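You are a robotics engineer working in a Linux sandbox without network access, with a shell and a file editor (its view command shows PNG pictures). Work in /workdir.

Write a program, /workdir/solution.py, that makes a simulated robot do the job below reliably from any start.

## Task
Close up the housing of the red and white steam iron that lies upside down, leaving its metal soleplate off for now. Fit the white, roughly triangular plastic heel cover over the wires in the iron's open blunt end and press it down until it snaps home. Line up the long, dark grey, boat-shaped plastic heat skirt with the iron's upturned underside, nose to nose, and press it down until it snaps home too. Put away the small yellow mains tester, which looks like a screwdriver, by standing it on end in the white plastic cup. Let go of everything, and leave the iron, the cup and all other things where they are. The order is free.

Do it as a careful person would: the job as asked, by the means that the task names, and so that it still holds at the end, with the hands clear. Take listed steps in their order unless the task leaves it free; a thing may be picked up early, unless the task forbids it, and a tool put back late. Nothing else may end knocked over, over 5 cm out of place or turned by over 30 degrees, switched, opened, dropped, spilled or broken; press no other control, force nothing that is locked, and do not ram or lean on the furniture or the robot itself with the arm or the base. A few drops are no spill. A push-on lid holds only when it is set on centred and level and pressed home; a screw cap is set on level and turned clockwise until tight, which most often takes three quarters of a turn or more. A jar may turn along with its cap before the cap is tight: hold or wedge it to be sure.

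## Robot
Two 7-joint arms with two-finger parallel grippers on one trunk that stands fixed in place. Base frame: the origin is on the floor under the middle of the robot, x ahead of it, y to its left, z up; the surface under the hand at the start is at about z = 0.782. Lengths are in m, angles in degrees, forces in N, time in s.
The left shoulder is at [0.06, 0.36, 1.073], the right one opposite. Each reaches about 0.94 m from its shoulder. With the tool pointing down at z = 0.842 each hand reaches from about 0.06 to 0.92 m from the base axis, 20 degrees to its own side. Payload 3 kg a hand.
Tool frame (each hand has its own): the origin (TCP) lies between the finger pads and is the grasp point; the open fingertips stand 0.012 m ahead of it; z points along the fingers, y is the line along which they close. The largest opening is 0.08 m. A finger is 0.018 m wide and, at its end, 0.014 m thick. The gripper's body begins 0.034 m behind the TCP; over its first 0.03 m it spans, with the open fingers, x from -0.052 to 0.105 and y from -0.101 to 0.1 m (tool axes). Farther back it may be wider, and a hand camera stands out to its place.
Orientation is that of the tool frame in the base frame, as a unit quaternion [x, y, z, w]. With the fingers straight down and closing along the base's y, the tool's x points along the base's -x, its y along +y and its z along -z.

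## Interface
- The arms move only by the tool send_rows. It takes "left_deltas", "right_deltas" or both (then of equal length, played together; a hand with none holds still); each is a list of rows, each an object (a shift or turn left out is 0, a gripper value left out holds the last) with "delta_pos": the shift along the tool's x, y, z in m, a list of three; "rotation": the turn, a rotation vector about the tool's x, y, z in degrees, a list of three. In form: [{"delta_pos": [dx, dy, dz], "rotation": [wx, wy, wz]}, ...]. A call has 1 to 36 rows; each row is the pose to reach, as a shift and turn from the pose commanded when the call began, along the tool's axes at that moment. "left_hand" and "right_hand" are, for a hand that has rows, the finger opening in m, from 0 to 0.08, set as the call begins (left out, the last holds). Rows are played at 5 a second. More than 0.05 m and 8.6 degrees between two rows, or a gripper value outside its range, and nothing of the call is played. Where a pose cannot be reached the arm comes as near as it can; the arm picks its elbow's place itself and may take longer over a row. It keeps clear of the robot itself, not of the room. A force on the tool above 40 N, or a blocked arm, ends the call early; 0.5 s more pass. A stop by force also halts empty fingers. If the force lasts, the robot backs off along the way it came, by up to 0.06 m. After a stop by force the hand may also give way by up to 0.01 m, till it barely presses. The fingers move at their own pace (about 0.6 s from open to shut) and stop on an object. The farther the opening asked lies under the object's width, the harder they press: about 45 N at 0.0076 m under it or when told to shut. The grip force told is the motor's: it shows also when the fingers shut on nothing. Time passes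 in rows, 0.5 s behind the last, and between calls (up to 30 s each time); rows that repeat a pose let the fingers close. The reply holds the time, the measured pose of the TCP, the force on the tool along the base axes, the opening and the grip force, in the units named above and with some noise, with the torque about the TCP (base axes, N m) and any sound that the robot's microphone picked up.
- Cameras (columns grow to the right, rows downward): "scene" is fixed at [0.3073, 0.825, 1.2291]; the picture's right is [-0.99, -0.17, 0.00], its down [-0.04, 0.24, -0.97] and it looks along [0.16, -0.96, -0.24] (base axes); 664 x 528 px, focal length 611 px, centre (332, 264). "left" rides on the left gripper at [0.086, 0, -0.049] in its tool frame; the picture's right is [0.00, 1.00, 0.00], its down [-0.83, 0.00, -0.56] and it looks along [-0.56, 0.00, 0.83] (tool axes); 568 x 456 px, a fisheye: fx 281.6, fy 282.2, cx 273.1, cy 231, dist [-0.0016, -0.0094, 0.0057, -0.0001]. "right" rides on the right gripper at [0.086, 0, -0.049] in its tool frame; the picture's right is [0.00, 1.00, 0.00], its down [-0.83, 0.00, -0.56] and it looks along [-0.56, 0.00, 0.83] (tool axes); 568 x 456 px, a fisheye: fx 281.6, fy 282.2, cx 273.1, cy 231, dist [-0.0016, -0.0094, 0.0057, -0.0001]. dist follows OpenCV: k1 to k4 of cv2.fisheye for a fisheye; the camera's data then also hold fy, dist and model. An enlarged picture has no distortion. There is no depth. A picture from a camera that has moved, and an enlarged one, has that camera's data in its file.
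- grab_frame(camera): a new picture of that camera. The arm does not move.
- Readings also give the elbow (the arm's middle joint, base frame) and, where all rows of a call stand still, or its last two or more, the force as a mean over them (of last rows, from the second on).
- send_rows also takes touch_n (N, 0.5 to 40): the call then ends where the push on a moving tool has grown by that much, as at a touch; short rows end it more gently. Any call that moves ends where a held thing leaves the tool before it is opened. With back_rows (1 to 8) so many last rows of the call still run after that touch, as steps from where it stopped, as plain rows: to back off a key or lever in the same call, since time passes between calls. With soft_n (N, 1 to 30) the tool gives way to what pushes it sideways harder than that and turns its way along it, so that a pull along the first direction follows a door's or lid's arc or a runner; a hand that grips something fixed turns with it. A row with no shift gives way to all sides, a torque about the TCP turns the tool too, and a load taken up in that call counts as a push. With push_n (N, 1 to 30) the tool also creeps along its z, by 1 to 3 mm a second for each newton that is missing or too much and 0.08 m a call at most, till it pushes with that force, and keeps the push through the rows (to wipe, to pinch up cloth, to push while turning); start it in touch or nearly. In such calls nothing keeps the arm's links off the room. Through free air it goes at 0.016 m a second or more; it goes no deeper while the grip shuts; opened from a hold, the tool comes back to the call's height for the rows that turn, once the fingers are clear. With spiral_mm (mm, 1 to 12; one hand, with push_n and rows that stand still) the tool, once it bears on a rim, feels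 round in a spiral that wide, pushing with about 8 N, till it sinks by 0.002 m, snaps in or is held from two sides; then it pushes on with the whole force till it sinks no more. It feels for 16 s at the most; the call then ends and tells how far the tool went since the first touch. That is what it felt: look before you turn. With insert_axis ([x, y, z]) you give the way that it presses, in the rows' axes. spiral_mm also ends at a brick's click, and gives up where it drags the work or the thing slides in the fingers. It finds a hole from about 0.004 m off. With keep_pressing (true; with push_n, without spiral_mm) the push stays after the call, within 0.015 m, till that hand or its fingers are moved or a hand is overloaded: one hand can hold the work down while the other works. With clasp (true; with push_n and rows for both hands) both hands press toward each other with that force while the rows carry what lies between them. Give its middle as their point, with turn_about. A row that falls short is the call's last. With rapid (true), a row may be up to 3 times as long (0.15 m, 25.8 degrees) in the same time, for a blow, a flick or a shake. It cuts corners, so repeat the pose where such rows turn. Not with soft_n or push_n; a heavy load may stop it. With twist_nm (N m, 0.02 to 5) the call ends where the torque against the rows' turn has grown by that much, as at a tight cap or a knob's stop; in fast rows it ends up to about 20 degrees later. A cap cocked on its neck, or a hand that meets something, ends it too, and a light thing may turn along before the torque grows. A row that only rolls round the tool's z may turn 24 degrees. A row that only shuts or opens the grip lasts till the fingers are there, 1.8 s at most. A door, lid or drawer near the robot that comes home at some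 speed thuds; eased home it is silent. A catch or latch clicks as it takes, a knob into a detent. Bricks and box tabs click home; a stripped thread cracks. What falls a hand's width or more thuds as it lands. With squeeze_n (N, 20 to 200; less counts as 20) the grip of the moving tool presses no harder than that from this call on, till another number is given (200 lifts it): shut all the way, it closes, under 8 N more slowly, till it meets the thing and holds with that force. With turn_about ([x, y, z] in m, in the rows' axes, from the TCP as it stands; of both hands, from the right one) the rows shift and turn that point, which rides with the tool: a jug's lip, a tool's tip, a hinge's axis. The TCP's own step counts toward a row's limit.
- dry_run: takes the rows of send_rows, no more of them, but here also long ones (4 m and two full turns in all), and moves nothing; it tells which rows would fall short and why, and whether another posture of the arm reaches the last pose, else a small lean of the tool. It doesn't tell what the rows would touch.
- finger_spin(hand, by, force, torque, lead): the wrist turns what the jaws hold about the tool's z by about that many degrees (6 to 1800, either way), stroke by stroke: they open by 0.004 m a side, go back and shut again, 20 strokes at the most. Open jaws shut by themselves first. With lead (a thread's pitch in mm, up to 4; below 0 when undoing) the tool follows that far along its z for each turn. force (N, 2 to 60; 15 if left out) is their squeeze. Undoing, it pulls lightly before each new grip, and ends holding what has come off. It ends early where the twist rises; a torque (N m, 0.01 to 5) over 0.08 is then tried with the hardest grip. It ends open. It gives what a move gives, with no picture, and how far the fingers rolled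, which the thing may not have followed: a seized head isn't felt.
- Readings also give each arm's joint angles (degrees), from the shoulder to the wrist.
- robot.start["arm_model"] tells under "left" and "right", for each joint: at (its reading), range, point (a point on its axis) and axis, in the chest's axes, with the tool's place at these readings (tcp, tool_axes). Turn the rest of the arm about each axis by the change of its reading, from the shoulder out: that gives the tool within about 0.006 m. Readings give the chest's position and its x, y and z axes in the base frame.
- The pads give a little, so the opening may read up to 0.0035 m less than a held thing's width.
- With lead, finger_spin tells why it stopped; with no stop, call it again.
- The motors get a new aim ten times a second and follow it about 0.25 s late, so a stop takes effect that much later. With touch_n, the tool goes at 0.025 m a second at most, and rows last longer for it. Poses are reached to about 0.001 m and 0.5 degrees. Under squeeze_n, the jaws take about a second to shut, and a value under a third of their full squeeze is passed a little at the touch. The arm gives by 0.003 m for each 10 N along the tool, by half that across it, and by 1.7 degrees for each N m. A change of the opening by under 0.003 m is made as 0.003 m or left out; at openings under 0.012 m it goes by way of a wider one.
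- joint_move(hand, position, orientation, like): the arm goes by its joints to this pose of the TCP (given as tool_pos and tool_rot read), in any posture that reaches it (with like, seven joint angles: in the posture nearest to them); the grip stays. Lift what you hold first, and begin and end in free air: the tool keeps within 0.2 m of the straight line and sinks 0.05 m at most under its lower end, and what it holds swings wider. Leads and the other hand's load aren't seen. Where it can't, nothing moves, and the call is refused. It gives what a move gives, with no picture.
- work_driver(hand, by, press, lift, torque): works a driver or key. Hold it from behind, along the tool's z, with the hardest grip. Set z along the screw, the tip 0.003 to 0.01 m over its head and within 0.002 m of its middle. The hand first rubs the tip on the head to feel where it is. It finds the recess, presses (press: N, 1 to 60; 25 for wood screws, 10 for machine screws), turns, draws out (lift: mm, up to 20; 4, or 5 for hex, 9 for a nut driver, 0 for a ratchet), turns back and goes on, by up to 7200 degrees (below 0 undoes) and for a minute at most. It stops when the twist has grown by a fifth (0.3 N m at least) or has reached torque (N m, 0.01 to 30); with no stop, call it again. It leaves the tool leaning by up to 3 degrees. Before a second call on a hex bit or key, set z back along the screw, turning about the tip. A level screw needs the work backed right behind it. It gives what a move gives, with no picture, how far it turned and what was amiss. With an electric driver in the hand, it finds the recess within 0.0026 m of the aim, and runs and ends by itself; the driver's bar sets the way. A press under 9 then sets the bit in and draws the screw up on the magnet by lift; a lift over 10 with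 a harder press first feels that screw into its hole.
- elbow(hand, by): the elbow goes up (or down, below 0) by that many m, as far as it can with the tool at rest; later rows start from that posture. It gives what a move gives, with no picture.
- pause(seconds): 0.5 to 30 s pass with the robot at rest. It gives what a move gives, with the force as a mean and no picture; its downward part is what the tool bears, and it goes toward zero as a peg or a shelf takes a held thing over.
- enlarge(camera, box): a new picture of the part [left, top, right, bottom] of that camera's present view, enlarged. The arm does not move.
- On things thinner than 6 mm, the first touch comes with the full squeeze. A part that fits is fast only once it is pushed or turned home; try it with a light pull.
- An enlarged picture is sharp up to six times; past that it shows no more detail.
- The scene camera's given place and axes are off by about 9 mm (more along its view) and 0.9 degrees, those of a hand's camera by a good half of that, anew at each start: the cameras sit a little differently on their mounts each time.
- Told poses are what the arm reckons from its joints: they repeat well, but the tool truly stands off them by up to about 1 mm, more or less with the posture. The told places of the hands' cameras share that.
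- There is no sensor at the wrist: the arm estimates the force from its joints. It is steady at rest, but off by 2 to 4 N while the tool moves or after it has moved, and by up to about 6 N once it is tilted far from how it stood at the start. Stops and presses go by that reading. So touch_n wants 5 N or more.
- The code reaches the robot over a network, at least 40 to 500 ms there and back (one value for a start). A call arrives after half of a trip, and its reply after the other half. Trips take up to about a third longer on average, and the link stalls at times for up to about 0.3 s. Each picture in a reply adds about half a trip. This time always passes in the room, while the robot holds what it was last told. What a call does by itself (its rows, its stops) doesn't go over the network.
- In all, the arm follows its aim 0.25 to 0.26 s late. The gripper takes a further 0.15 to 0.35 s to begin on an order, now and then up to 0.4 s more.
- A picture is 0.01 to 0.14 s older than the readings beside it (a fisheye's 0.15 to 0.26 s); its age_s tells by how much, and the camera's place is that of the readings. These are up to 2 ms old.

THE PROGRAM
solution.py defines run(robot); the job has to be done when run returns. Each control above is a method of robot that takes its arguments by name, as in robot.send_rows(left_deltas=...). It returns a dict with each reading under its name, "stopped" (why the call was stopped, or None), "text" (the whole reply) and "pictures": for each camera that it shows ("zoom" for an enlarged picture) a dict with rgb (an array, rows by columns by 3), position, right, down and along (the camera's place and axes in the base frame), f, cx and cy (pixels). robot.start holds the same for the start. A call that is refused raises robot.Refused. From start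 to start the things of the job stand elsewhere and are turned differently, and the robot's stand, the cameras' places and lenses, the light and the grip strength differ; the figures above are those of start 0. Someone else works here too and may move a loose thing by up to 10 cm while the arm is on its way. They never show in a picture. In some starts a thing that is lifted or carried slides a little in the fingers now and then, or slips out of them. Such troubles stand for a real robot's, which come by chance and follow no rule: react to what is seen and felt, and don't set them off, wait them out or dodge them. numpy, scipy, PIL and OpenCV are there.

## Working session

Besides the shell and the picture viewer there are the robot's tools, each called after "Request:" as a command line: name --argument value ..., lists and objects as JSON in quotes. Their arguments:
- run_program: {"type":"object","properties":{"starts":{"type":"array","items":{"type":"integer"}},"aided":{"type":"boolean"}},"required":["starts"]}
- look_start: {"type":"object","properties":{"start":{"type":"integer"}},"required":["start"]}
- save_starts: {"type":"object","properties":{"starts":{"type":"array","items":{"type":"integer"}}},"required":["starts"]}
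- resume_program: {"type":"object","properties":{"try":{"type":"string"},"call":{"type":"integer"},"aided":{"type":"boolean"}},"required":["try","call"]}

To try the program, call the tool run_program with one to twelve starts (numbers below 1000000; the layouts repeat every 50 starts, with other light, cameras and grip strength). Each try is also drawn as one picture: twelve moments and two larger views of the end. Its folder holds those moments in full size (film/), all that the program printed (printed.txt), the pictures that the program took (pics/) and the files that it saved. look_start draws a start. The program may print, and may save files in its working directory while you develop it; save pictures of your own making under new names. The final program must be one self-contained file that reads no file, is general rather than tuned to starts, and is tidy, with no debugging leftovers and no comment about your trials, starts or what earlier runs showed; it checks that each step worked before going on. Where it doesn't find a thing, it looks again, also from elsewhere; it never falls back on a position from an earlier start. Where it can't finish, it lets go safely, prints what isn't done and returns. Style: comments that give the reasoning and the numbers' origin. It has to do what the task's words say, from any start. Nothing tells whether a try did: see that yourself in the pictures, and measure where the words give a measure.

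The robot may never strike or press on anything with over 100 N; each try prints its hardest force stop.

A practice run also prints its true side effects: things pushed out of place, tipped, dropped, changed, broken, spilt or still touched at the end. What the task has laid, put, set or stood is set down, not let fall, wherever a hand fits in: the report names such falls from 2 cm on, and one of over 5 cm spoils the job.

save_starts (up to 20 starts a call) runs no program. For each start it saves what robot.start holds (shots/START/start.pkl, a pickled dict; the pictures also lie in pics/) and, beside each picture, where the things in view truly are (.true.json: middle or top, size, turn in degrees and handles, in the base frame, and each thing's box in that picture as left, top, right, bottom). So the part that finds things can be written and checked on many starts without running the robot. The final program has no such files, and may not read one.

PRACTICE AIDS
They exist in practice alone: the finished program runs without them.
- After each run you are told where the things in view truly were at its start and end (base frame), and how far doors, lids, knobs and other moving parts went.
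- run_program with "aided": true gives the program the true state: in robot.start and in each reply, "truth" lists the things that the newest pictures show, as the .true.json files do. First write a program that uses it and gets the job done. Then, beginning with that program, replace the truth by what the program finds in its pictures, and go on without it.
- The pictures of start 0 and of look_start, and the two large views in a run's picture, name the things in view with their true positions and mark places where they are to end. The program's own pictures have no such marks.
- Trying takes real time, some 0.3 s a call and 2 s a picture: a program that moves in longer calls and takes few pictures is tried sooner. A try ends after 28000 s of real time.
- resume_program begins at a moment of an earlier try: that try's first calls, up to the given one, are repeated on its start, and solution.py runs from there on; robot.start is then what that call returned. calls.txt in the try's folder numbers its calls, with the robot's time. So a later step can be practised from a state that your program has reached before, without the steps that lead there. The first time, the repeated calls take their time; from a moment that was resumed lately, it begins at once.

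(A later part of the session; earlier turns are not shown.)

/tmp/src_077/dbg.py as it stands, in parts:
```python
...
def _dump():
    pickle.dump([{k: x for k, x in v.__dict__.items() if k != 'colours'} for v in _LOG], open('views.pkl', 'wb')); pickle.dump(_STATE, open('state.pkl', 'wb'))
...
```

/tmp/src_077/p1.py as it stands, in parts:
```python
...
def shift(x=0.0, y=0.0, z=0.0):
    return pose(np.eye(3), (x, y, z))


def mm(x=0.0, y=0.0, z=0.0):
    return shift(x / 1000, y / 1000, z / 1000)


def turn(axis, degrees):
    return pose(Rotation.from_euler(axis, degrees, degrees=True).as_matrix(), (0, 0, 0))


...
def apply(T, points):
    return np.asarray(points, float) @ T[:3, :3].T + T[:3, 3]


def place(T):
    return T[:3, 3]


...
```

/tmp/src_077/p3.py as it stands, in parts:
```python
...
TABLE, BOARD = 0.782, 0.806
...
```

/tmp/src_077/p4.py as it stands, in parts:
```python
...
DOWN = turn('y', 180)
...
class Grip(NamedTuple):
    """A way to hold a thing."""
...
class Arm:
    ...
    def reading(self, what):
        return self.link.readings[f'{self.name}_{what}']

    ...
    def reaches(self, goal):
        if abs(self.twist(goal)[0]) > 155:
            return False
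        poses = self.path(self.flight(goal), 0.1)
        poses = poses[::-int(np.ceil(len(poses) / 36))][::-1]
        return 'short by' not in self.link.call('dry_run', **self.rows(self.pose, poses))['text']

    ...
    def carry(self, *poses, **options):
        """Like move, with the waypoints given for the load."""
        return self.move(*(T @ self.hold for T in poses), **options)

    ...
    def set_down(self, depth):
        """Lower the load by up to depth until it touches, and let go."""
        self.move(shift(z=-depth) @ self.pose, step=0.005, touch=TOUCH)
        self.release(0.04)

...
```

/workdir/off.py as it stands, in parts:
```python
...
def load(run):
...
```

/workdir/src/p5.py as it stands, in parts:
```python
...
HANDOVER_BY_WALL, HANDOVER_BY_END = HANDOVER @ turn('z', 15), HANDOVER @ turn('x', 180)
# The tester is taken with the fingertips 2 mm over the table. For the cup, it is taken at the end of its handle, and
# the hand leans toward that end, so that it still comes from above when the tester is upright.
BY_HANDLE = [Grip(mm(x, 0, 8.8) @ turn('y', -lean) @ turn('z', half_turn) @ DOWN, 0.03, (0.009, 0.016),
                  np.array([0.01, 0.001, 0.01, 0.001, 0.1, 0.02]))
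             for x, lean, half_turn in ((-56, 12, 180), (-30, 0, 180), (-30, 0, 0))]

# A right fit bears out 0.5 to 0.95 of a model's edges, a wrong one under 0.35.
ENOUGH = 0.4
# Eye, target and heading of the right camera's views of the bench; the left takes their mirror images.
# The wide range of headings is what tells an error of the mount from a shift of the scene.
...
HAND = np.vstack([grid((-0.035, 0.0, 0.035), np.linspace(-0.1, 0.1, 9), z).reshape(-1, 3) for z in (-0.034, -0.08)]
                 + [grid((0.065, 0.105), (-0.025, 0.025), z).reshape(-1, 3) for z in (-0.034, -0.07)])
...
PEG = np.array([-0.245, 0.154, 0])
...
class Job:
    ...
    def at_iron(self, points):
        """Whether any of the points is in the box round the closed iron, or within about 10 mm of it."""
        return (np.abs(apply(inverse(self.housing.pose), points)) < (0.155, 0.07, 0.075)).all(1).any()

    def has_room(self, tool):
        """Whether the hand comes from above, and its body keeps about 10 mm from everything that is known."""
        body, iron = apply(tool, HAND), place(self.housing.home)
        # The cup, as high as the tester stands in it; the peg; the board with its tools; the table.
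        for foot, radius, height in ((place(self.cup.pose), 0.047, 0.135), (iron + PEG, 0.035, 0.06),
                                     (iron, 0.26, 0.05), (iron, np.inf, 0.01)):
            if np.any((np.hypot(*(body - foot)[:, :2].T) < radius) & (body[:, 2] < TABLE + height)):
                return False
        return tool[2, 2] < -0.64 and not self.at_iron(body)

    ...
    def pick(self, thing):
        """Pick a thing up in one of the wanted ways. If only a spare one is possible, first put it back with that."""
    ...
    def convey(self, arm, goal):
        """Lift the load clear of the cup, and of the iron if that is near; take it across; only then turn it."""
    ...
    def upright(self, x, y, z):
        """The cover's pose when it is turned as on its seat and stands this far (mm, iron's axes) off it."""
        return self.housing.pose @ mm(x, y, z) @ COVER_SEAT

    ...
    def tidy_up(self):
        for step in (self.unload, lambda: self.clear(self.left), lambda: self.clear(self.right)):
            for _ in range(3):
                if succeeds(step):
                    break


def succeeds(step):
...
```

```bash
cd /workdir; sed -n 330,700p src/p5.py; cat /tmp/t9.py
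```

```text
        raise Setback(f'the {thing.name} could not be picked up in a way that serves')

    def convey(self, arm, goal):
        """Lift the load clear of the cup, and of the iron if that is near; take it across; only then turn it."""
        here = arm.load_pose
        by_iron = near(here, self.housing.pose, 0.3)
        # By the iron it is first drawn aside, since a corner may lie under the wires.
        free = shift(*by_iron * 0.03 * unit((place(here) - place(self.housing.pose))[:2]), 0.02) @ here
        lowest = free[2, 3] - 0.008 - 0.07 * np.hypot(*free[2, :2])  # cover and tester reach 70 mm from their middles
        high = shift(z=max(0, (BOARD + 0.16 if by_iron else TABLE + 0.125) - lowest)) @ free
        arm.carry(shift(z=0.005) @ here, free, high, shift(*(place(goal) - place(high))[:2]) @ high, goal)

    def put_back(self, arm):
        """Lay the load on the bare strip of mat where it was first found, so that a wanted grip can follow."""
        def rank(choice):
            handy = any(self.has_room(choices[choice] @ grip.pose) and abs(taker.twist(choices[choice] @ grip.pose)[0]) < 75
                        for taker, grip in thing.wanted)
            return not handy, thing.laid.count(choice), *np.abs(choice)

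        thing = arm.load
        flat = thing.home if (thing.home @ arm.grip.pose)[2, 2] < 0.1 else thing.home @ turn('x', 180)
        # A grip by its faces cannot lay it flat. It is then leant over by 40 degrees, and settles when it is let go.
        pointing = flat[:3, :3] @ arm.grip.pose[:3, 2]
        leant = pointing[2] > -0.5
        attitude = spin(leant * np.radians(50) * np.cross(UP, pointing)) @ shift(*-place(flat)) @ flat
        height = TABLE - apply(attitude, thing.model[:, POINT])[:, 2].min() if leant else flat[2, 3]
        choices = {(along, degrees): shift(flat[0, 3], flat[1, 3] + along, height) @ turn('z', degrees) @ attitude
                   for along in (0, 0.14, -0.14) for degrees in range(-150, 181, 30)}
        others = [other.pose for other in (self.cup, self.cover, self.tester) if other is not thing and other.pose is not None]
        for choice in sorted(choices, key=rank):
            where = choices[choice]
            crowded = choice[0] and any(near(where, other, 0.14) for other in others)
            if not crowded and self.has_room(where @ arm.hold) and arm.reaches(where @ arm.hold):
                thing.laid.append(choice)
                break
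        else:
            raise Setback(f'there is no room to put the {thing.name} back')
        self.convey(arm, shift(z=0.13) @ where)
        arm.carry(shift(z=0.025) @ where)
        arm.set_down(0.028)
        thing.pose, thing.astray = where, leant

    # ---- heat skirt

    def lay_skirt(self, seat):
        """Lift the skirt by its tab and lay it on its seat. Sliding it there would drag the housing along."""
        right = self.right
        self.pick(self.skirt)
        self.watch_iron()
        rise = max(0.012, (self.housing.pose @ seat)[2, 3] + 0.012 - self.skirt.pose[2, 3])
        right.move(shift(z=rise) @ right.pose, step=0.005)
        for gap in (12, 5):
            right.carry(self.housing.pose @ mm(z=gap) @ seat, step=0.01)
            self.see_on_iron(self.skirt, SKIRT, self.see_iron())
            if not near(right.hold, BY_TAB.pose, 0.008, 6):
                raise Setback('the heat skirt has slid in the fingers')
        # Unsnapped, it rests 1 mm over its seat. Going by touch would make the leaning hand give way sideways.
        right.carry(*(self.housing.pose @ mm(z=gap) @ seat for gap in (5, 1)), step=0.002)
        right.release(0.035)

    def fit_skirt(self):
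        right, seat = self.right, mm(y=self.skirt.aside) @ SKIRT_SEAT
        self.lay_skirt(seat)
        if not near(self.see_on_iron(self.skirt, SKIRT, self.see_iron()), mm(z=1) @ seat, 0.003, 2):
            raise Setback('the heat skirt lies off its seat')
        goal = self.housing.pose @ seat @ SKIRT_PRESS
        right.move(shift(z=0.03) @ goal, width=0.0)
        right.move(goal, step=0.005)
        self.skirt.presses += 1
        if not right.press_home():
            raise Setback('the heat skirt did not snap home')
        self.housing.model = np.vstack([HOUSING, placed(SKIRT_SEAT, SKIRT)])
        self.skirt.done = True

    # ---- heel cover

    def hand_over(self, giver, shown, grip):
        """Pass the cover to the other hand, which takes it with this grip where it is shown."""
        taker = self.other(giver)
        self.convey(giver, shown)
        taker.fly(shown @ grip.pose @ shift(z=-0.09), width=grip.opening)
        self.see_in_hand(giver, COVER, [taker.look(), giver.look()], taker.name)
        goal = self.cover.pose @ grip.pose
        taker.move(goal @ shift(z=-0.04), goal, step=0.015)
        taker.close_on(self.cover, grip)
        giver.release(0.12)

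    def upright(self, x, y, z):
        """The cover's pose when it is turned as on its seat and stands this far (mm, iron's axes) off it."""
        return self.housing.pose @ mm(x, y, z) @ COVER_SEAT

    def back_off_heel(self):
        """Take the cover away from the heel the way it came: over the lugs, clear of the wires, and up.

        Should it catch after all, it is let go at once, or the iron would be lifted with it.
        """
        right, snaps = self.right, self.link.snaps
        x, y, z = 1000 * (place(inverse(self.housing.pose) @ right.load_pose) - place(COVER_SEAT))
        if abs(y) < 30 and z < 45:
            here = right.pose
            for out, up in ((0, 3), (0, 7), (-9, 7), (-10, 28), (-25, 50)):
                way = self.housing.pose[:3, :3] @ (min(0, out - x), 0, max(0, up - z))
                right.move(mm(*way) @ here, step=0.008)
                if self.link.snaps > snaps:
                    return self.leave_cover()

    def leave_cover(self):
        snaps = self.link.snaps
        self.right.release(0.04)
        self.cover.done = self.link.snaps >= snaps
        if not self.cover.done:
            self.cover.astray = True
            raise Setback('the heel cover has come off again')

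    def offer_cover(self):
        """Bring the cover, which the right hand holds by its bar, to 2 mm over its seat."""
        left, right = self.left, self.right
        # Over the mat, and already turned as on its seat, both cameras show all of it.
        station = self.upright(-40, 290, 55)
        right.carry(station)
        left.watch(shift(*place(station)) @ pose(self.housing.pose[:3, :3], (0, 0, 0)), (270, 0, 50))
        self.see_in_hand(right, COVER, [right.look(), left.look(place(station), 0.09)], 'right')
        if not (near(right.hold, BY_BAR.pose, 0.014, 15) and -0.071 < right.hold[0, 3] < -0.061):
            raise Setback('the heel cover sits badly in the fingers')
        self.watch_iron()
        self.track(self.housing, [left.look(place(self.housing.pose), 0.17)], 'left')
        right.carry(self.upright(-25, 0, 50), self.upright(-23, 0, 38))
        # Here the iron hides it from the flank. But if it has slid again, then downward, and its bar shows that.
        guesses = [right.load_pose @ mm(slid) for slid in (0, 3, 6, 9, 12)]
        right.hold = inverse(best_fit(COVER, guesses, ALONG_X, self.see_iron()[:1], 'right')[0]) @ right.pose
        # The wires stick out of the heel, so it comes down over them; then its bar passes over the lugs.
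        right.carry(self.upright(-9, 0, 28), self.upright(-8, 0, 8), step=0.01)
        right.carry(self.upright(1, 0, 7), self.upright(1, 0, 2), step=0.002)

    def fit_cover(self):
        left, right = self.left, self.right
        self.before_cover = self.before_cover or self.look_round()
        self.pick(self.cover)
        if left.load:
            self.hand_over(left, HANDOVER_BY_WALL if left.grip is BY_WALL[0] else HANDOVER_BY_END, BY_BAR)
        if not near(right.load_pose, self.upright(0, 0, 2), 0.006, 5):  # unless it has fallen into its seat
            self.back_off_heel()
            self.offer_cover()
        # It goes all the way down even when it is too far to one side to catch, so it is tried on either side too.
        snaps = self.link.snaps
        for aside in (0, 2.5, -5):
            if aside:
                right.move(mm(*aside * self.housing.pose[:3, 1]) @ mm(z=1) @ right.pose, step=0.001)
            if self.link.snaps > snaps or right.press_home():
                return self.leave_cover()
        raise Setback('the heel cover did not snap home')

    # ---- mains tester

    def tester_in_cup(self):
        """The place just over the cup's rim where two views from different sides both show yellow, if there is one."""
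        views = []
        for eye in ((40, 280, 100), (120, 100, 220)):
            self.left.watch(shift(*place(self.cup.pose)) @ mm(z=100), eye)
            views.append(self.left.look(apply(self.cup.pose, (0, 0, 0.07)), 0.11))
        self.track(self.cup, views, 'left')
        ticks = np.arange(-0.05, 0.05, 0.002)
        points = apply(self.cup.pose, grid(ticks, ticks, 0.112)).reshape(-1, 3)
        points = points[np.all([shows_as(yellow, view, points) for view in views], 0)]
        return points.mean(0) if len(points) > 8 else None  # a quarter of the handle's cross section

    def bring_tester(self):
        """Pick the tester up and stand it in the cup."""
        left, right = self.left, self.right

        def standing(where, height, lean=0):
            """Blade down, its tip so high over a cup's floor, and the hand on the far side of that."""
            return (shift(*place(where)[:2], TABLE + 0.003 + height) @ turn('z', -30) @ turn('x', -lean)
                    @ turn('y', 90 + lean / 3) @ mm(-66))

        self.pick(self.tester)
        left.watch(shift(*place(self.cup.pose)) @ mm(z=130), (40, 280, 100))
        self.convey(right, standing(self.tester.home, 0.12))
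        right.carry(standing(self.cup.pose, 0.12))
        views = [right.look(), left.look(apply(self.cup.pose, (0, 0, 0.13)), 0.17)]
        self.track(self.cup, views[1:], 'left')
        self.see_in_hand(right, TESTER, views, 'right')
        cup = self.cup.pose
        # With its tip in the middle and its handle all but on the rim, it stays as upright as it can when let go.
        right.carry(standing(cup, 0.12), standing(cup, 0.03), standing(cup, 0.012, 14), step=0.02)
        right.carry(standing(cup, -0.01, 14), step=0.002, touch=5)
        right.release(0.06)

    def restand_tester(self, end):
        """It has slipped into the cup and landed anyhow: lift it by the end that sticks out, and set it down."""
        right, foot = self.right, place(self.cup.pose)
        along_rim = np.cross(UP, end - foot)
        goal = min((axes(-UP, side * along_rim, end) for side in (1, -1)), key=lambda T: abs(right.twist(T)[0]))
        self.left.park()
        right.fly(shift(z=0.04) @ goal, width=BY_HANDLE[0].opening)
        if right.move(goal, step=0.003, touch=TOUCH):
            raise Setback('something is in the way at the mains tester')
        self.tester.pose = axes(foot - end, along_rim, end) @ turn('y', -90) @ mm(56)
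        right.close_on(self.tester, BY_HANDLE[0])
        right.move(shift(z=0.02) @ goal, step=0.005)
        right.set_down(0.021)

    def stand_tester(self):
        end = self.tester_in_cup() if self.tester.astray else None
        if end is None:
            self.bring_tester()
        else:
            self.restand_tester(end)
        self.right.park()
        self.tester.astray = True
        if self.tester_in_cup() is None:
            raise Setback('the mains tester does not show in the cup')
        self.tester.done = True

    # ---- the whole

    def unload(self):
        """Put down whatever is held. The bar grip cannot lay the cover flat, so that is handed back first."""
        if self.right.load is self.cover and self.right.grip is BY_BAR:
            self.back_off_heel()
        if self.right.load is self.cover and self.right.grip is BY_BAR:
            self.left.park()
            self.hand_over(self.right, HANDOVER_BY_WALL, BY_WALL[0])
        for arm in self.link.arms:
            if arm.load is self.skirt:
                arm.set_down(0.03)
            elif arm.load:
                self.clear(self.other(arm))
                self.put_back(arm)

    def clear(self, arm):
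        """Back a hand out along its fingers and park it. What it could not put back it sets down where it is."""
        if arm.load:
            arm.set_down(arm.load_pose[2, 3] - TABLE)
        elif arm.pose[2, 3] < CRUISE:
            arm.nudge(-0.03 * arm.pose[:3, 2])
        arm.park()

    def tidy_up(self):
        for step in (self.unload, lambda: self.clear(self.left), lambda: self.clear(self.right)):
            for _ in range(3):
                if succeeds(step):
                    break


def succeeds(step):
    try:
        step()
    except Setback as trouble:
        print(f'Setback: {trouble}.')
        return False
    return True


def run(robot):
    job = Job(robot)
    # The tester goes first, which clears the mat for the handover. The cover goes last, since the skirt's edges help
    # to measure where it belongs.
    for thing, step, tries in ((job.tester, job.stand_tester, 12), (job.skirt, job.fit_skirt, 10),
                               (job.cover, job.fit_cover, 20)):
        for _ in range(tries):
            succeeds(step)
            job.tidy_up()
            if thing.done:
                break
        print(f'The {thing.name} is in place.' if thing.done else f'NOT DONE: the {thing.name} is not in place.')
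import json,glob,numpy as np
for f in ('p1','p2','p3','p4','p5'): exec(open('src/%s.py'%f).read())
L=[]
for s in range(50):
    d={}
    for f in glob.glob('shots/%d/**/*.true.json'%s,recursive=True):
        t=json.load(open(f)); t=t if isinstance(t,list) else t.get('things',t)
        for x in t: d[x['name']]=x
    L.append((np.array(d['plastic cup']['centre'][:2]),np.array(d['steam iron housing']['centre'][:2])-(.901,-.066)))
class R: start={'pictures':{}}
j=Job(R); rng=np.random.default_rng(0)
def ok(t):
    w=[n for n,(a,g) in enumerate(t.ways) if j.has_room(t.pose@g.pose) and abs(a.twist(t.pose@g.pose)[0])<150]
    return 0 if not w else 2 if w[0]<len(t.wanted) else 1
for mode in ('moved','fell','cover moved','cover fell','cover fell down'):
    res=[]
    for k in range(600):
        cup,o=L[k%50]; j.cup.pose=shift(*cup,TABLE); j.housing.pose=j.housing.home=shift(.895+o[0],-.0635+o[1],.867)@turn('z',65.7)
        a=rng.uniform(0,7); r=rng.uniform(.03,.1); d=r*np.array([np.cos(a),np.sin(a)])
        if mode=='moved': t=j.tester; T=shift(*(.487,-.129)+o+d,.7885)@turn('z',180+rng.uniform(-30,30))
        elif mode=='fell': t=j.tester; u=rng.uniform(); T=shift(*((.487,-.129)+o)*u+(1-u)*cup+d*.7,.7885)@turn('z',rng.uniform(0,360))
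        elif mode=='cover moved': t=j.cover; T=shift(*(.541,.1)+o+d,.789)@turn('z',-38+rng.uniform(-30,30))
        else: t=j.cover; T=shift(*np.array((.55,.05))+d,.789)@turn('z',rng.uniform(0,360))@turn('x',180*(mode[-4:]=='down'))
        P=apply(T,np.outer(np.linspace(-.066,.066,9),(1,0,0))) if t is j.tester else apply(T,FACE)
        if (np.hypot(*(P[:,:2]-cup).T)<.036).any() or (np.hypot(*(P-place(j.housing.pose))[:,:2].T)<.25).any(): continue
        t.pose=T; res.append(ok(t))
    print(mode,len(res),np.bincount(res,minlength=3)/len(res))
```

```bash
cd /workdir; cat > /tmp/t10.py <<'EOF'
import json,glob,sys,numpy as np
for f in ('p1','p2','p3','p4','p5'): exec(open('src/%s.py'%f).read())
L=[]
for s in range(50):
    d={}
    for f in glob.glob('shots/%d/**/*.true.json'%s,recursive=True):
        t=json.load(open(f)); t=t if isinstance(t,list) else t.get('things',t)
        for x in t: d[x['name']]=x
    L.append((np.array(d['plastic cup']['centre'][:2]),np.array(d['steam iron housing']['centre'][:2])-(.901,-.066)))
class R: start={'pictures':{}}
j=Job(R)
def room(tool,cuph,boardh,cupr=0.047):
    body, iron = apply(tool, HAND), place(j.housing.home)
    for foot, radius, height in ((place(j.cup.pose), cupr, cuph), (iron + PEG, 0.035, 0.06),(iron, 0.26, boardh), (iron, np.inf, 0.01)):
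        if np.any((np.hypot(*(body - foot)[:, :2].T) < radius) & (body[:, 2] < TABLE + height)): return False
    return tool[2, 2] < -0.64 and not j.at_iron(body)
def G(x,lean,h): return mm(x, 0, 8.8) @ turn('y', -lean) @ turn('z', h) @ DOWN
base=[G(-56,12,180),G(-30,0,180),G(-30,0,0)]
sets={'base':base,
 'ends0':base+[G(x,0,h) for x in (-56,8) for h in (0,180)],
 'lean30':base+[G(x,l,h) for x,l in ((-58,30),(12,-30)) for h in (0,180)],
 'lean45':base+[G(x,l,h) for x,l in ((-62,45),(16,-45)) for h in (0,180)],
 'lean45s':base+[G(x,l,h) for x,l in ((-62,45),(42,-45)) for h in (0,180)],
 'all':base+[G(x,l,h) for x,l in ((-62,45),(42,-45),(16,-45),(-58,25),(12,-25),(38,-25),(-56,0),(8,0),(34,0)) for h in (0,180)],
}
for mode in ('moved','fell'):
  rng=np.random.default_rng(0); cases=[]
  for k in range(600):
        cup,o=L[k%50]; H=shift(.895+o[0],-.0635+o[1],.867)@turn('z',65.7)
        a=rng.uniform(0,7); r=rng.uniform(.03,.1); d=r*np.array([np.cos(a),np.sin(a)])
        if mode=='moved': T=shift(*(.487,-.129)+o+d,.7885)@turn('z',180+rng.uniform(-30,30))
        else: u=rng.uniform(); T=shift(*((.487,-.129)+o)*u+(1-u)*cup+d*.7,.7885)@turn('z',rng.uniform(0,360))
        P=apply(T,np.outer(np.linspace(-.066,.066,9),(1,0,0)))
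        if (np.hypot(*(P[:,:2]-cup).T)<.036).any() or (np.hypot(*(P-place(H))[:,:2].T)<.25).any(): continue
        cases.append((cup,H,T))
  for name,gs in sets.items():
    for cuph,boardh in ((.135,.05),(.135,.047),(.108,.047)):
        bad=0
        for cup,H,T in cases:
            j.cup.pose=shift(*cup,TABLE); j.housing.pose=j.housing.home=H
            bad+=not any(room(T@g,cuph,boardh) for g in gs)
        print(mode,name,cuph,boardh,'%d/%d = %.1f%%'%(bad,len(cases),100*bad/len(cases)))
EOF
python /tmp/t10.py
```

```text
moved base 0.135 0.05 82/584 = 14.0%
moved base 0.135 0.047 11/584 = 1.9%
moved base 0.108 0.047 11/584 = 1.9%
moved ends0 0.135 0.05 11/584 = 1.9%
moved ends0 0.135 0.047 6/584 = 1.0%
moved ends0 0.108 0.047 6/584 = 1.0%
moved lean30 0.135 0.05 11/584 = 1.9%
moved lean30 0.135 0.047 11/584 = 1.9%
moved lean30 0.108 0.047 11/584 = 1.9%
moved lean45 0.135 0.05 3/584 = 0.5%
moved lean45 0.135 0.047 3/584 = 0.5%
moved lean45 0.108 0.047 2/584 = 0.3%
moved lean45s 0.135 0.05 3/584 = 0.5%
moved lean45s 0.135 0.047 2/584 = 0.3%
moved lean45s 0.108 0.047 1/584 = 0.2%
moved all 0.135 0.05 2/584 = 0.3%
moved all 0.135 0.047 2/584 = 0.3%
moved all 0.108 0.047 1/584 = 0.2%
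fell base 0.135 0.05 184/448 = 41.1%
fell base 0.135 0.047 180/448 = 40.2%
fell base 0.108 0.047 180/448 = 40.2%
fell ends0 0.135 0.05 129/448 = 28.8%
fell ends0 0.135 0.047 129/448 = 28.8%
fell ends0 0.108 0.047 129/448 = 28.8%
fell lean30 0.135 0.05 141/448 = 31.5%
fell lean30 0.135 0.047 141/448 = 31.5%
fell lean30 0.108 0.047 141/448 = 31.5%
fell lean45 0.135 0.05 90/448 = 20.1%
fell lean45 0.135 0.047 89/448 = 19.9%
fell lean45 0.108 0.047 41/448 = 9.2%
fell lean45s 0.135 0.05 67/448 = 15.0%
fell lean45s 0.135 0.047 64/448 = 14.3%
fell lean45s 0.108 0.047 13/448 = 2.9%
fell all 0.135 0.05 59/448 = 13.2%
fell all 0.135 0.047 59/448 = 13.2%
fell all 0.108 0.047 13/448 = 2.9%
```

```bash
cd /workdir; python - <<'EOF'
import re
s=open('src/p5.py').read()
old=s[s.index("# The tester is taken with the fingertips"):s.index("# A right fit bears out")]
new='''# The tester is taken with the fingertips 2 mm over the table. For the cup, it is taken at the end of its handle, and
# the hand leans toward that end, so that it still comes from above when the tester is upright. Where the cup is in
# the way, it is first moved by its middle, or by one of its ends with the hand leaning far out.
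BY_SHANK = [Grip(mm(x, 0, 8.8) @ turn('y', -lean) @ turn('z', half_turn) @ DOWN, 0.03, (thick - 0.004, thick + 0.003),
                 np.array([0.01, 0.001, 0.01, 0.001, 0.1, 0.02]))
            for x, lean, half_turn, thick in ((-56, 12, 180, 0.013), (-30, 0, 180, 0.013), (-30, 0, 0, 0.013),
                                              (-58, 45, 180, 0.013), (38, -45, 0, 0.007))]

'''
s=s.replace(old,new).replace('BY_HANDLE','BY_SHANK')
old=s[s.index("        # The cup, as high as the tester stands in it;"):s.index("            if np.any((np.hypot(*(body - foot)")]
new='''        # The cup, with the tester once that stands in it; the peg; the board with its tools; the table.
        for foot, radius, height in ((place(self.cup.pose), 0.047, 0.135 if self.tester.done else 0.108),
                                     (iron + PEG, 0.035, 0.06), (iron, 0.26, 0.047), (iron, np.inf, 0.01)):
'''
s=s.replace(old,new)
s=s.replace("its body keeps about 10 mm from everything that is known","its body keeps 5 to 10 mm from everything that is known")
open('src/p5.py','w').write(s)
EOF
python /tmp/t9.py; cat src/x5.py; echo ------; cat src/x6.py; echo -----; cat src/st.py | cut -c1-200 | head -30; cat mk.sh tr.sh
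```

```text
moved 584 [0.00342466 0.34760274 0.6489726 ]
fell 434 [0.0483871  0.59677419 0.35483871]
cover moved 576 [0.00173611 0.38715278 0.61111111]
cover fell 496 [0.00201613 0.50403226 0.49395161]
cover fell down 490 [0.03265306 0.53469388 0.43265306]
def run(robot):
  try:
    j = _resume(robot, _ST); left, right = j.left, j.right
    j.tester.pose, j.tester.astray, right.load = right.load_pose, True, None
    right.set_fingers(0.03); right.move(*[right.pose] * 5)
    for _ in range(3):
        j.tidy_up()
        if j.tester.done or _ONLY: break
        succeeds(j.stand_tester)
    j.tidy_up(); print('done', j.tester.done)
  finally: _dump()
_ONLY = False
------
def run(robot):
  try:
    j = _resume(robot, _ST); left, right = j.left, j.right
    j.cup.pose = mm(320.6, 32, 782.5); j.tester.home = mm(487, -79, 788) @ turn('z', 180)
    j.tester.pose = j.tester.home; right.close_on = lambda *a: None
    right.load, right.grip, right.hold = j.tester, BY_HANDLE[0], BY_HANDLE[0].pose
    j.pick = lambda t: None; j.convey = lambda *a: None
    j.stand_tester(); j.tidy_up(); print('done', j.tester.done)
  finally: _dump()
-----
_ST = b'\x80\x04\x95\xd9\x03\x00\x00\x00\x00\x00\x00}\x94(\x8c\x06things\x94}\x94(\x8c\x07housing\x94}\x94(\x8c\x04pose\x94\x8c\x16numpy._core.multiarray\x94\x8c\x0c_reconstruct\x94\x93\x94\x8c\x05num
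#!/bin/sh
# mk.sh -> development build; mk.sh final -> the program alone
cd /workdir; cat src/p1.py src/p2.py src/p3.py src/p4.py src/p5.py > solution.py
[ "$1" = final ] || cat src/dbg.py $1 >> solution.py
python -m py_compile solution.py && wc -l solution.py
#!/bin/sh
# tr.sh RUN [from] [to] [width]: compact trace
awk -v a=${2:-0} -v b=${3:-9999} '$1>=a && $1<=b' runs/$1*/trace.txt | grep -v -E " dry |spot .* False|track iron" | sed -e 's/; the commanded pose.*//' -e 's/approached as far as the arm can: //' | cut -c1-${4:-150}
```

```bash
cd /workdir; cat src/dbg.py | cut -c1-220; cat > src/x7.py <<'EOF'
def run(robot):
  try:
    j = Job(robot); left, right = j.left, j.right; t = j.tester
    wanted, ways = t.wanted, t.ways
    for g, x0 in ((BY_SHANK[3], -0.105), (BY_SHANK[4], 0.105)):
        t.wanted = t.ways = [(right, g), (left, g)]
        if not succeeds(lambda: j.pick(t)): 
            j.tidy_up(); continue
        arm = right if right.load else left
        print('held by', arm.name, arm.reading('width'))
        c = place(j.cup.pose)
        for deg in (-100, -80, -120, -60, 100, 80, 120):
            where = shift(c[0], c[1], TABLE + 0.0065) @ turn('z', deg + (180 if x0 < 0 else 0)) @ shift(x0)
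            if j.has_room(where @ arm.hold) and arm.reaches(where @ arm.hold): break
        print('lay', deg, place(where))
        j.convey(arm, shift(z=0.13) @ where); arm.carry(shift(z=0.025) @ where); arm.set_down(0.028)
        j.tidy_up(); t.astray = True
        t.wanted, t.ways = wanted, ways
        for _ in range(3):
            ok = succeeds(lambda: j.pick(t))
            print('picked', ok, t.laid)
            j.tidy_up()
            if ok: break
    for _ in range(3):
        succeeds(j.stand_tester); j.tidy_up()
        if t.done: break
    print('done', t.done)
  finally: _dump()
EOF
./mk.sh src/x7.py
```

```text
# ---- development only
import pickle, time, traceback
_LOG, _TRUTH = [], {}
np.set_printoptions(suppress=True, precision=2, linewidth=200)
def _e(T, T0):
    D = inverse(T0) @ T; return np.r_[place(D) * 1000, np.degrees(rotvec(D))].round(1)
_call = Link.call
def _c(self, control, **a):
    r = _call(self, control, **a); Link.n = getattr(Link, 'n', 0) + 1; Link.me = self
    for t in r.get('truth') or []: _TRUTH[t['name']] = t
    if control == 'dry_run':
        if 'every row' not in r['text']: _p('dry', r['text'][:200])
    elif 'heard' in r['text'] or 'short by' in r['text'] or (r['stopped'] and 'as much as was asked' not in r['stopped']):
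        _p('!', [l[:170] for l in r['text'].split('\n') if 'heard' in l or 'short by' in l or 'stopped' in l])
    elif r['stopped']:
        h = 'left' if 'left_deltas' in a else 'right'; _p('touch', r['stopped'][:30], r[h + '_tool_pos'], r[h + '_wrist_force'], len(a[h + '_deltas']))
    if control in ('send_rows', 'joint_move'):
        h = a.get('hand') or ('left' if 'left_deltas' in a else 'right'); print(Link.n, h, np.round(r[h + '_joint angles']).astype(int), np.array(r[h + '_tool_pos']) * 1000, r[h + '_wrist_force'], r[h + '_width'], [f.nam
    if hasattr(Job, 'me'): _STATE[Link.n] = _state(Job.me)
    return r
Link.call = _c
_STATE = {}
_GRIPS = [BY_TAB, BY_BAR] + BY_WALL + BY_END + BY_HANDLE + BY_EDGE
_NAMES = ('housing', 'skirt', 'cover', 'tester', 'cup')
def _state(j):
    return dict(things={n: {k: v for k, v in getattr(j, n).__dict__.items() if k in ('pose', 'astray', 'home', 'done')} for n in _NAMES}, big=len(j.housing.model) > len(HOUSING),
                arms=[(a.error, a.hold, [i for i, g in enumerate(_GRIPS) if g is a.grip], [n for n in _NAMES if getattr(j, n) is a.load]) for a in j.link.arms])
_jinit = Job.__init__
def _ji(self, robot): _jinit(self, robot); Job.me = self; Link.n = 0; Link.me = self.link
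Job.__init__ = _ji
def _restore(robot, st):
    j = Job(robot)
    for n, d in st['things'].items(): getattr(j, n).__dict__.update(d)
    if st['big']: j.housing.model = np.vstack([HOUSING, placed(SKIRT_SEAT, SKIRT)])
    for a, (e, g, sp, l) in zip(j.link.arms, st['arms']): a.error, a.hold, a.grip, a.load = e, g, _GRIPS[sp[0]] if sp else None, getattr(j, l[0]) if l else None
    j.calibrated = True
    return j
def _dump():
    pickle.dump([{k: x for k, x in v.__dict__.items() if k != 'colours'} for v in _LOG], open('views.pkl', 'wb')); pickle.dump(_STATE, open('state.pkl', 'wb'))
_F = open('trace.txt', 'w'); _J = open('joints.txt', 'w')
def _p(*a): print('%3d %5.1f' % (Link.n, Link.me.readings['time']), *a, file=_F, flush=True)
_look = Arm.look
def _l(self, *a):
    v = _look(self, *a); v.n = Link.n; v.tag = traceback.extract_stack()[-2].name; v.truth = dict(_TRUTH); _LOG.append(v); return v
Arm.look = _l
def _wrap(cls, name, show):
    f = getattr(cls, name)
    def g(self, *a, **k):
        r = f(self, *a, **k); _p(name, *show(self, r, *a, **k)); return r
    setattr(cls, name, g)
def _xy(T): return None if T is None else np.r_[place(T) * 1000, np.degrees(np.arctan2(T[1, 0], T[0, 0])), T[2, 2]].round(1)
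_bf = best_fit; _SH = []
def best_fit(*a, **k):
    r = _bf(*a, **k); _SH.append(round(float(r[1]), 2)); return r
def _sh():
    s = list(_SH); _SH.clear(); return s
_wrap(Job, 'spot', lambda s, r, t, *a, **k: (t.name, r, _xy(t.pose), _sh()))
_wrap(Job, 'spot_fallen', lambda s, r, t: (r, _xy(t.pose), t.pose[2, :3], bool(t.tumbled), _sh(), _t() if 'iron heel cover' in _TRUTH else ''))
_wrap(Job, 'way_to', lambda s, r, t: (t.ways[r][0].name, [i for i, g in enumerate(_GRIPS) if g is t.ways[r][1]], (t.pose @ t.ways[r][1].pose)[2, 2].round(2)))
_wrap(Job, 'track', lambda s, r, t, *a: (t.name, _xy(t.pose), _sh()))
_wrap(Job, 'see_in_hand', lambda s, r, arm, *a: (arm.name, arm.load.name, _e(inverse(arm.hold), inverse(arm.grip.pose)), _sh()))
def _tr(name):
    try:
        h = _TRUTH['steam iron housing']; return (apply(inverse(shift(*h['centre']) @ turn('z', h['yaw']) @ mm(0, 6.5, 0)), _TRUTH[name]['centre']) * 1000 - ((18.7, 0.2, 74) if 'skirt' in name else (-147, 0, 2))).round(1
    except KeyError: return ''
_wrap(Job, 'see_on_iron', lambda s, r, part, *a: (_e(r @ inverse(SKIRT_SEAT if part is s.skirt else COVER_SEAT) @ mm(*place(SKIRT_SEAT if part is s.skirt else COVER_SEAT) * 1000), mm(*place(SKIRT_SEAT if part is s.skirt 
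_wrap(Job, 'tester_in_cup', lambda s, r: (r,))
_wrap(Arm, 'close_on', lambda s, r, t, *a: (s.name, t.name, s.reading('width'), [i for i, g in enumerate(_GRIPS) if g is s.grip]))
_wrap(Arm, 'press_home', lambda s, r: (r, s.reading('wrist_force')))
_cal = calibrate
def calibrate(v):
    r = _cal(v); _p('calibrate', r[0]['left'] * 1000, r[0]['right'] * 1000, r[1]); return r
_init = Setback.__init__
def _i(self, *a): _init(self, *a); _p('SETBACK', *a)
Setback.__init__ = _i
_run = run
def run(robot):
    try: _run(robot)
    finally: _dump()

def _fast(robot):
    """start 1 without the survey"""
    j = Job(robot); j.calibrated = True
    j.left.error = np.array([1.97, 3.58, -0.18, 3.13, 9.01, -6.38, 0.6, 0.71, -0.38]) / 1000; j.right.error = np.array([-0.23, 3.83, -4.03, 3.23, -4.86, 8.72, 0, 0, 0]) / 1000
    j.housing.pose = mm(895.2, -13.7, 866.8) @ turn('z', 65.7); j.cup.pose = mm(385.7, 64.1, 782)
    j.cover.pose = j.cover.home = mm(541, 149, 790) @ turn('z', -38); j.tester.pose = j.tester.home = mm(487.5, -80, 788.5) @ turn('z', 180)
    return j
def _t(name='iron heel cover'):
    t = _TRUTH[name]; return t['centre'], t['yaw'], t['tilt'], t['foot_top_z']
_carry = Arm.carry
def _ca(self, *a, **k):
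    if self.grip is BY_BAR and k.get('step') == 0.01: _p('hold', _e(inverse(self.hold), inverse(BY_BAR.pose)), _sh())
    return _carry(self, *a, **k)
Arm.carry = _ca
def _resume(robot, st):
    j = _restore(robot, pickle.loads(st)); j.left.look(); j.right.look(); return j
1497 solution.py
```

Request:
run_program --starts '[102,103]'

```text
start 102: the program crashed; ended at 0 s after 0 calls; force stops 0; side effects: none; picture: runs/082_start102/film.png
truly, at the start (base frame, m): steam iron housing middle [0.901, -0.016, 0.867], turned 66.0 degrees; yellow mains tester middle [0.486, -0.08, 0.788], turned -90.0 degrees; plastic cup middle [0.321, 0.033, 0.83], turned -22.0 degrees; iron heel cover middle [0.541, 0.149, 0.789], turned -56.0 degrees; iron soleplate middle [0.713, -0.085, 0.815], turned 147.0 degrees; red steam seal middle [0.733, 0.112, 0.809], turned -90.0 degrees; black rag middle [0.676, -0.375, 0.799], its own corners [[0.662, -0.21, 0.785], [0.586, -0.525, 0.785], [0.706, -0.524, 0.785], [0.779, -0.232, 0.809]], 56% lying open; bit case lid middle [0.779, 0.15, 0.819], turned to -0.0 degrees (shut 0.0, open 165.0); screwdriver bit case middle [0.776, 0.158, 0.81], turned -63.0 degrees; large fibre router front antenna middle [0.814, 0.421, 0.838], turned to 4.4 degrees (shut 4.0, open 95.0); iron heat skirt middle [0.882, 0.016, 0.941], turned 57.0 degrees
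truly, at the end (base frame, m): steam iron housing middle [0.901, -0.016, 0.867], turned 66.0 degrees; yellow mains tester middle [0.486, -0.08, 0.788], turned -90.0 degrees; plastic cup middle [0.321, 0.033, 0.83], turned -22.0 degrees; iron heel cover middle [0.541, 0.149, 0.789], turned -56.0 degrees; iron soleplate middle [0.713, -0.085, 0.815], turned 147.0 degrees; red steam seal middle [0.733, 0.112, 0.809], turned -90.0 degrees; black rag middle [0.676, -0.375, 0.799], its own corners [[0.662, -0.21, 0.785], [0.586, -0.525, 0.785], [0.706, -0.524, 0.785], [0.779, -0.232, 0.809]], 56% lying open; bit case lid middle [0.779, 0.15, 0.819], turned to -0.0 degrees (shut 0.0, open 165.0); screwdriver bit case middle [0.776, 0.158, 0.81], turned -63.0 degrees; large fibre router front antenna middle [0.814, 0.421, 0.838], turned to 4.4 degrees (shut 4.0, open 95.0); iron heat skirt middle [0.882, 0.016, 0.941], turned 57.0 degrees
truly, parts that move: bit case lid turns from 0 (shut) to 165 (open) degrees: -0 at the start, -0 to -0 on the way, -0 at the end; large fibre router front antenna turns from 4 (shut) to 95 (open) degrees: 4.4 at the start, 4.4 to 4.4 on the way, 4.4 at the end
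Traceback (most recent call last):
  File "solution.py", line 1396, in <module>
    _GRIPS = [BY_TAB, BY_BAR] + BY_WALL + BY_END + BY_HANDLE + BY_EDGE
                                                   ^^^^^^^^^
NameError: name 'BY_HANDLE' is not defined

start 103: the program crashed; ended at 0 s after 0 calls; force stops 0; side effects: none; picture: runs/082_start103/film.png
truly, at the start (base frame, m): steam iron housing middle [0.901, -0.066, 0.867], turned 66.0 degrees; yellow mains tester middle [0.486, -0.13, 0.788], turned -90.0 degrees; plastic cup middle [0.346, -0.103, 0.83], turned -149.0 degrees; iron heel cover middle [0.541, 0.099, 0.789], turned -56.0 degrees; black rag middle [0.676, -0.425, 0.799], its own corners [[0.662, -0.26, 0.785], [0.586, -0.575, 0.785], [0.706, -0.574, 0.785], [0.779, -0.282, 0.809]], 56% lying open; iron soleplate middle [0.713, -0.135, 0.815], turned 147.0 degrees; small screw middle [0.776, -0.327, 0.809], turned -140.0 degrees; red steam seal middle [0.733, 0.062, 0.809], turned -90.0 degrees
truly, at the end (base frame, m): steam iron housing middle [0.901, -0.066, 0.867], turned 66.0 degrees; yellow mains tester middle [0.486, -0.13, 0.788], turned -90.0 degrees; plastic cup middle [0.346, -0.103, 0.83], turned -149.0 degrees; iron heel cover middle [0.541, 0.099, 0.789], turned -56.0 degrees; black rag middle [0.676, -0.425, 0.799], its own corners [[0.662, -0.26, 0.785], [0.586, -0.575, 0.785], [0.706, -0.574, 0.785], [0.779, -0.282, 0.809]], 56% lying open; iron soleplate middle [0.713, -0.135, 0.815], turned 147.0 degrees; small screw middle [0.776, -0.327, 0.809], turned -140.0 degrees; red steam seal middle [0.733, 0.062, 0.809], turned -90.0 degrees
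Traceback (most recent call last):
  File "solution.py", line 1396, in <module>
    _GRIPS = [BY_TAB, BY_BAR] + BY_WALL + BY_END + BY_HANDLE + BY_EDGE
                                                   ^^^^^^^^^
NameError: name 'BY_HANDLE' is not defined
```

```bash
cd /workdir; sed -i 's/BY_HANDLE/BY_SHANK/g' src/dbg.py src/x*.py; cat >> mk.sh <<'EOF'
(cd /tmp && python -c "import runpy; runpy.run_path('/workdir/solution.py')")
EOF
./mk.sh src/x7.py
```

```text
1497 solution.py
```

Request:
run_program --starts '[102,103]'

```text
start 102: the program ran to its end; ended at 238 s after 101 calls; force stops 0; side effects: none; picture: runs/083_start102/film.png
truly, at the start (base frame, m): steam iron housing middle [0.901, -0.016, 0.867], turned 66.0 degrees; yellow mains tester middle [0.486, -0.08, 0.788], turned -90.0 degrees; plastic cup middle [0.321, 0.033, 0.83], turned -22.0 degrees; iron heel cover middle [0.541, 0.149, 0.789], turned -56.0 degrees; iron soleplate middle [0.713, -0.085, 0.815], turned 147.0 degrees; red steam seal middle [0.733, 0.112, 0.809], turned -90.0 degrees; black rag middle [0.676, -0.375, 0.799], its own corners [[0.662, -0.21, 0.785], [0.586, -0.525, 0.785], [0.706, -0.524, 0.785], [0.779, -0.232, 0.809]], 56% lying open; bit case lid middle [0.779, 0.15, 0.819], turned to -0.0 degrees (shut 0.0, open 165.0); screwdriver bit case middle [0.776, 0.158, 0.81], turned -63.0 degrees; large fibre router front antenna middle [0.814, 0.421, 0.838], turned to 4.4 degrees (shut 4.0, open 95.0); iron heat skirt middle [0.882, 0.016, 0.941], turned 57.0 degrees
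truly, at the end (base frame, m): steam iron housing middle [0.901, -0.016, 0.867], turned 66.0 degrees; yellow mains tester middle [0.49, -0.076, 0.788], turned -89.0 degrees; plastic cup middle [0.314, 0.041, 0.83], turned -23.0 degrees; black rag middle [0.676, -0.375, 0.799], its own corners [[0.662, -0.21, 0.785], [0.586, -0.525, 0.785], [0.706, -0.524, 0.785], [0.779, -0.232, 0.809]], 56% lying open; fan motor shaft middle [0.789, -0.594, 0.913], turned to -0.0 degrees (shut 0.0, open 360.0); large fibre router front antenna middle [0.814, 0.421, 0.838], turned to 4.4 degrees (shut 4.0, open 95.0); white fan capacitor middle [0.809, -0.405, 0.818], turned -36.0 degrees; steel spring clip middle [0.793, -0.36, 0.808], turned -148.0 degrees; small screw middle [0.776, -0.277, 0.809], turned -140.0 degrees; small screw middle [0.831, -0.406, 0.809], turned -5.0 degrees; ceiling fan motor middle [0.789, -0.594, 0.823], turned -90.0 degrees; pliers handle middle [0.822, -0.315, 0.812], turned to 0.0 degrees (shut 0.0, open 32.0); iron heel cover middle [0.541, 0.149, 0.789], turned -56.0 degrees
truly, parts that move: bit case lid turns from 0 (shut) to 165 (open) degrees: -0 at the start, -0 to -0 on the way, -0 at the end; large fibre router front antenna turns from 4 (shut) to 95 (open) degrees: 4.4 at the start, 4.4 to 4.4 on the way, 4.4 at the end; fan motor shaft turns from 0 (shut) to 360 (open) degrees: -0 at the start, -0 to -0 on the way, -0 at the end; pliers handle turns from 0 (shut) to 32 (open) degrees: 0 at the start, 0 to 0 on the way, 0 at the end; skirt's neutral contact slides from 0 (shut) to 2 (open) mm: -0 at the start, -0 to -0 on the way, -0 at the end; skirt's live contact slides from 0 (shut) to 2 (open) mm: -0 at the start, -0 to -0 on the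 way, -0 at the end; brass terminal screw turns from 0 (shut) to 1080 (open) degrees: 360 at the start, 360 to 360 on the way, 360 at the end; steel terminal screw turns from 0 (shut) to 1080 (open) degrees: 0 at the start, 0 to 0 on the way, 0 at the end
held by right 0.0119
lay -80 [ 0.34 -0.07  0.79]
picked True []
Setback: the right hand missed the mains tester.
Setback: the left hand missed the mains tester.
Setback: the right hand missed the mains tester.
Setback: the left hand missed the mains tester.
done False

start 103: the program ran to its end; ended at 137 s after 60 calls; force stops 0; side effects: none; picture: runs/083_start103/film.png
truly, at the start (base frame, m): steam iron housing middle [0.901, -0.066, 0.867], turned 66.0 degrees; yellow mains tester middle [0.486, -0.13, 0.788], turned -90.0 degrees; plastic cup middle [0.346, -0.103, 0.83], turned -149.0 degrees; iron heel cover middle [0.541, 0.099, 0.789], turned -56.0 degrees; black rag middle [0.676, -0.425, 0.799], its own corners [[0.662, -0.26, 0.785], [0.586, -0.575, 0.785], [0.706, -0.574, 0.785], [0.779, -0.282, 0.809]], 56% lying open; iron soleplate middle [0.713, -0.135, 0.815], turned 147.0 degrees; small screw middle [0.776, -0.327, 0.809], turned -140.0 degrees; red steam seal middle [0.733, 0.062, 0.809], turned -90.0 degrees
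truly, at the end (base frame, m): steam iron housing middle [0.901, -0.066, 0.867], turned 66.0 degrees; yellow mains tester middle [0.536, -0.206, 0.788], turned -89.0 degrees; plastic cup middle [0.346, -0.103, 0.83], turned -149.0 degrees; black rag middle [0.676, -0.425, 0.799], its own corners [[0.662, -0.26, 0.785], [0.586, -0.575, 0.785], [0.706, -0.574, 0.785], [0.779, -0.282, 0.809]], 56% lying open; fan motor shaft middle [0.789, -0.644, 0.913], turned to -0.0 degrees (shut 0.0, open 360.0); large fibre router front antenna middle [0.814, 0.371, 0.838], turned to 4.4 degrees (shut 4.0, open 95.0); white fan capacitor middle [0.809, -0.455, 0.818], turned -36.0 degrees; steel spring clip middle [0.793, -0.41, 0.808], turned -148.0 degrees; small screw middle [0.776, -0.327, 0.809], turned -140.0 degrees; pliers handle middle [0.822, -0.365, 0.812], turned to 0.0 degrees (shut 0.0, open 32.0); large fibre router power button middle [0.869, 0.363, 0.848], slid to -0.0 (shut 0.0, open 0.002); small screw middle [0.831, -0.456, 0.809], turned -5.0 degrees; red pliers middle [0.837, -0.377, 0.813], turned 38.0 degrees; small screw middle [0.829, -0.475, 0.809], turned -175.0 degrees; small screw middle [0.838, -0.464, 0.809], turned -170.0 degrees
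truly, parts that move: fan motor shaft turns from 0 (shut) to 360 (open) degrees: -0 at the start, -0 to -0 on the way, -0 at the end; pliers handle turns from 0 (shut) to 32 (open) degrees: 0 at the start, 0 to 0 on the way, 0 at the end; bit case lid turns from 0 (shut) to 165 (open) degrees: -0 at the start, -0 to -0 on the way, -0 at the end; large fibre router front antenna turns from 4 (shut) to 95 (open) degrees: 4.4 at the start, 4.4 to 4.4 on the way, 4.4 at the end; large fibre router back antenna turns from 18 (shut) to 95 (open) degrees: 17.7 at the start, 17.7 to 17.7 on the way, 17.7 at the end; skirt's neutral contact slides from 0 (shut) to 2 (open) mm: -0 at the start, -0 to -0 on the way, -0 at the end; skirt's live contact slides from 0 (shut) to 2 (open) mm: -0 at the start, -0 to -0 on the way, -0 at the end; brass terminal screw turns from 0 (shut) to 1080 (open) degrees: 360 at the start, 360 to 360 on the way, 360 at the end
Setback: no hand can get at the mains tester.
Setback: the right arm fell short of its goal.
Setback: the right arm fell short of its goal.
Setback: the right arm fell short of its goal.
Setback: the right arm fell short of its goal.
done False
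```

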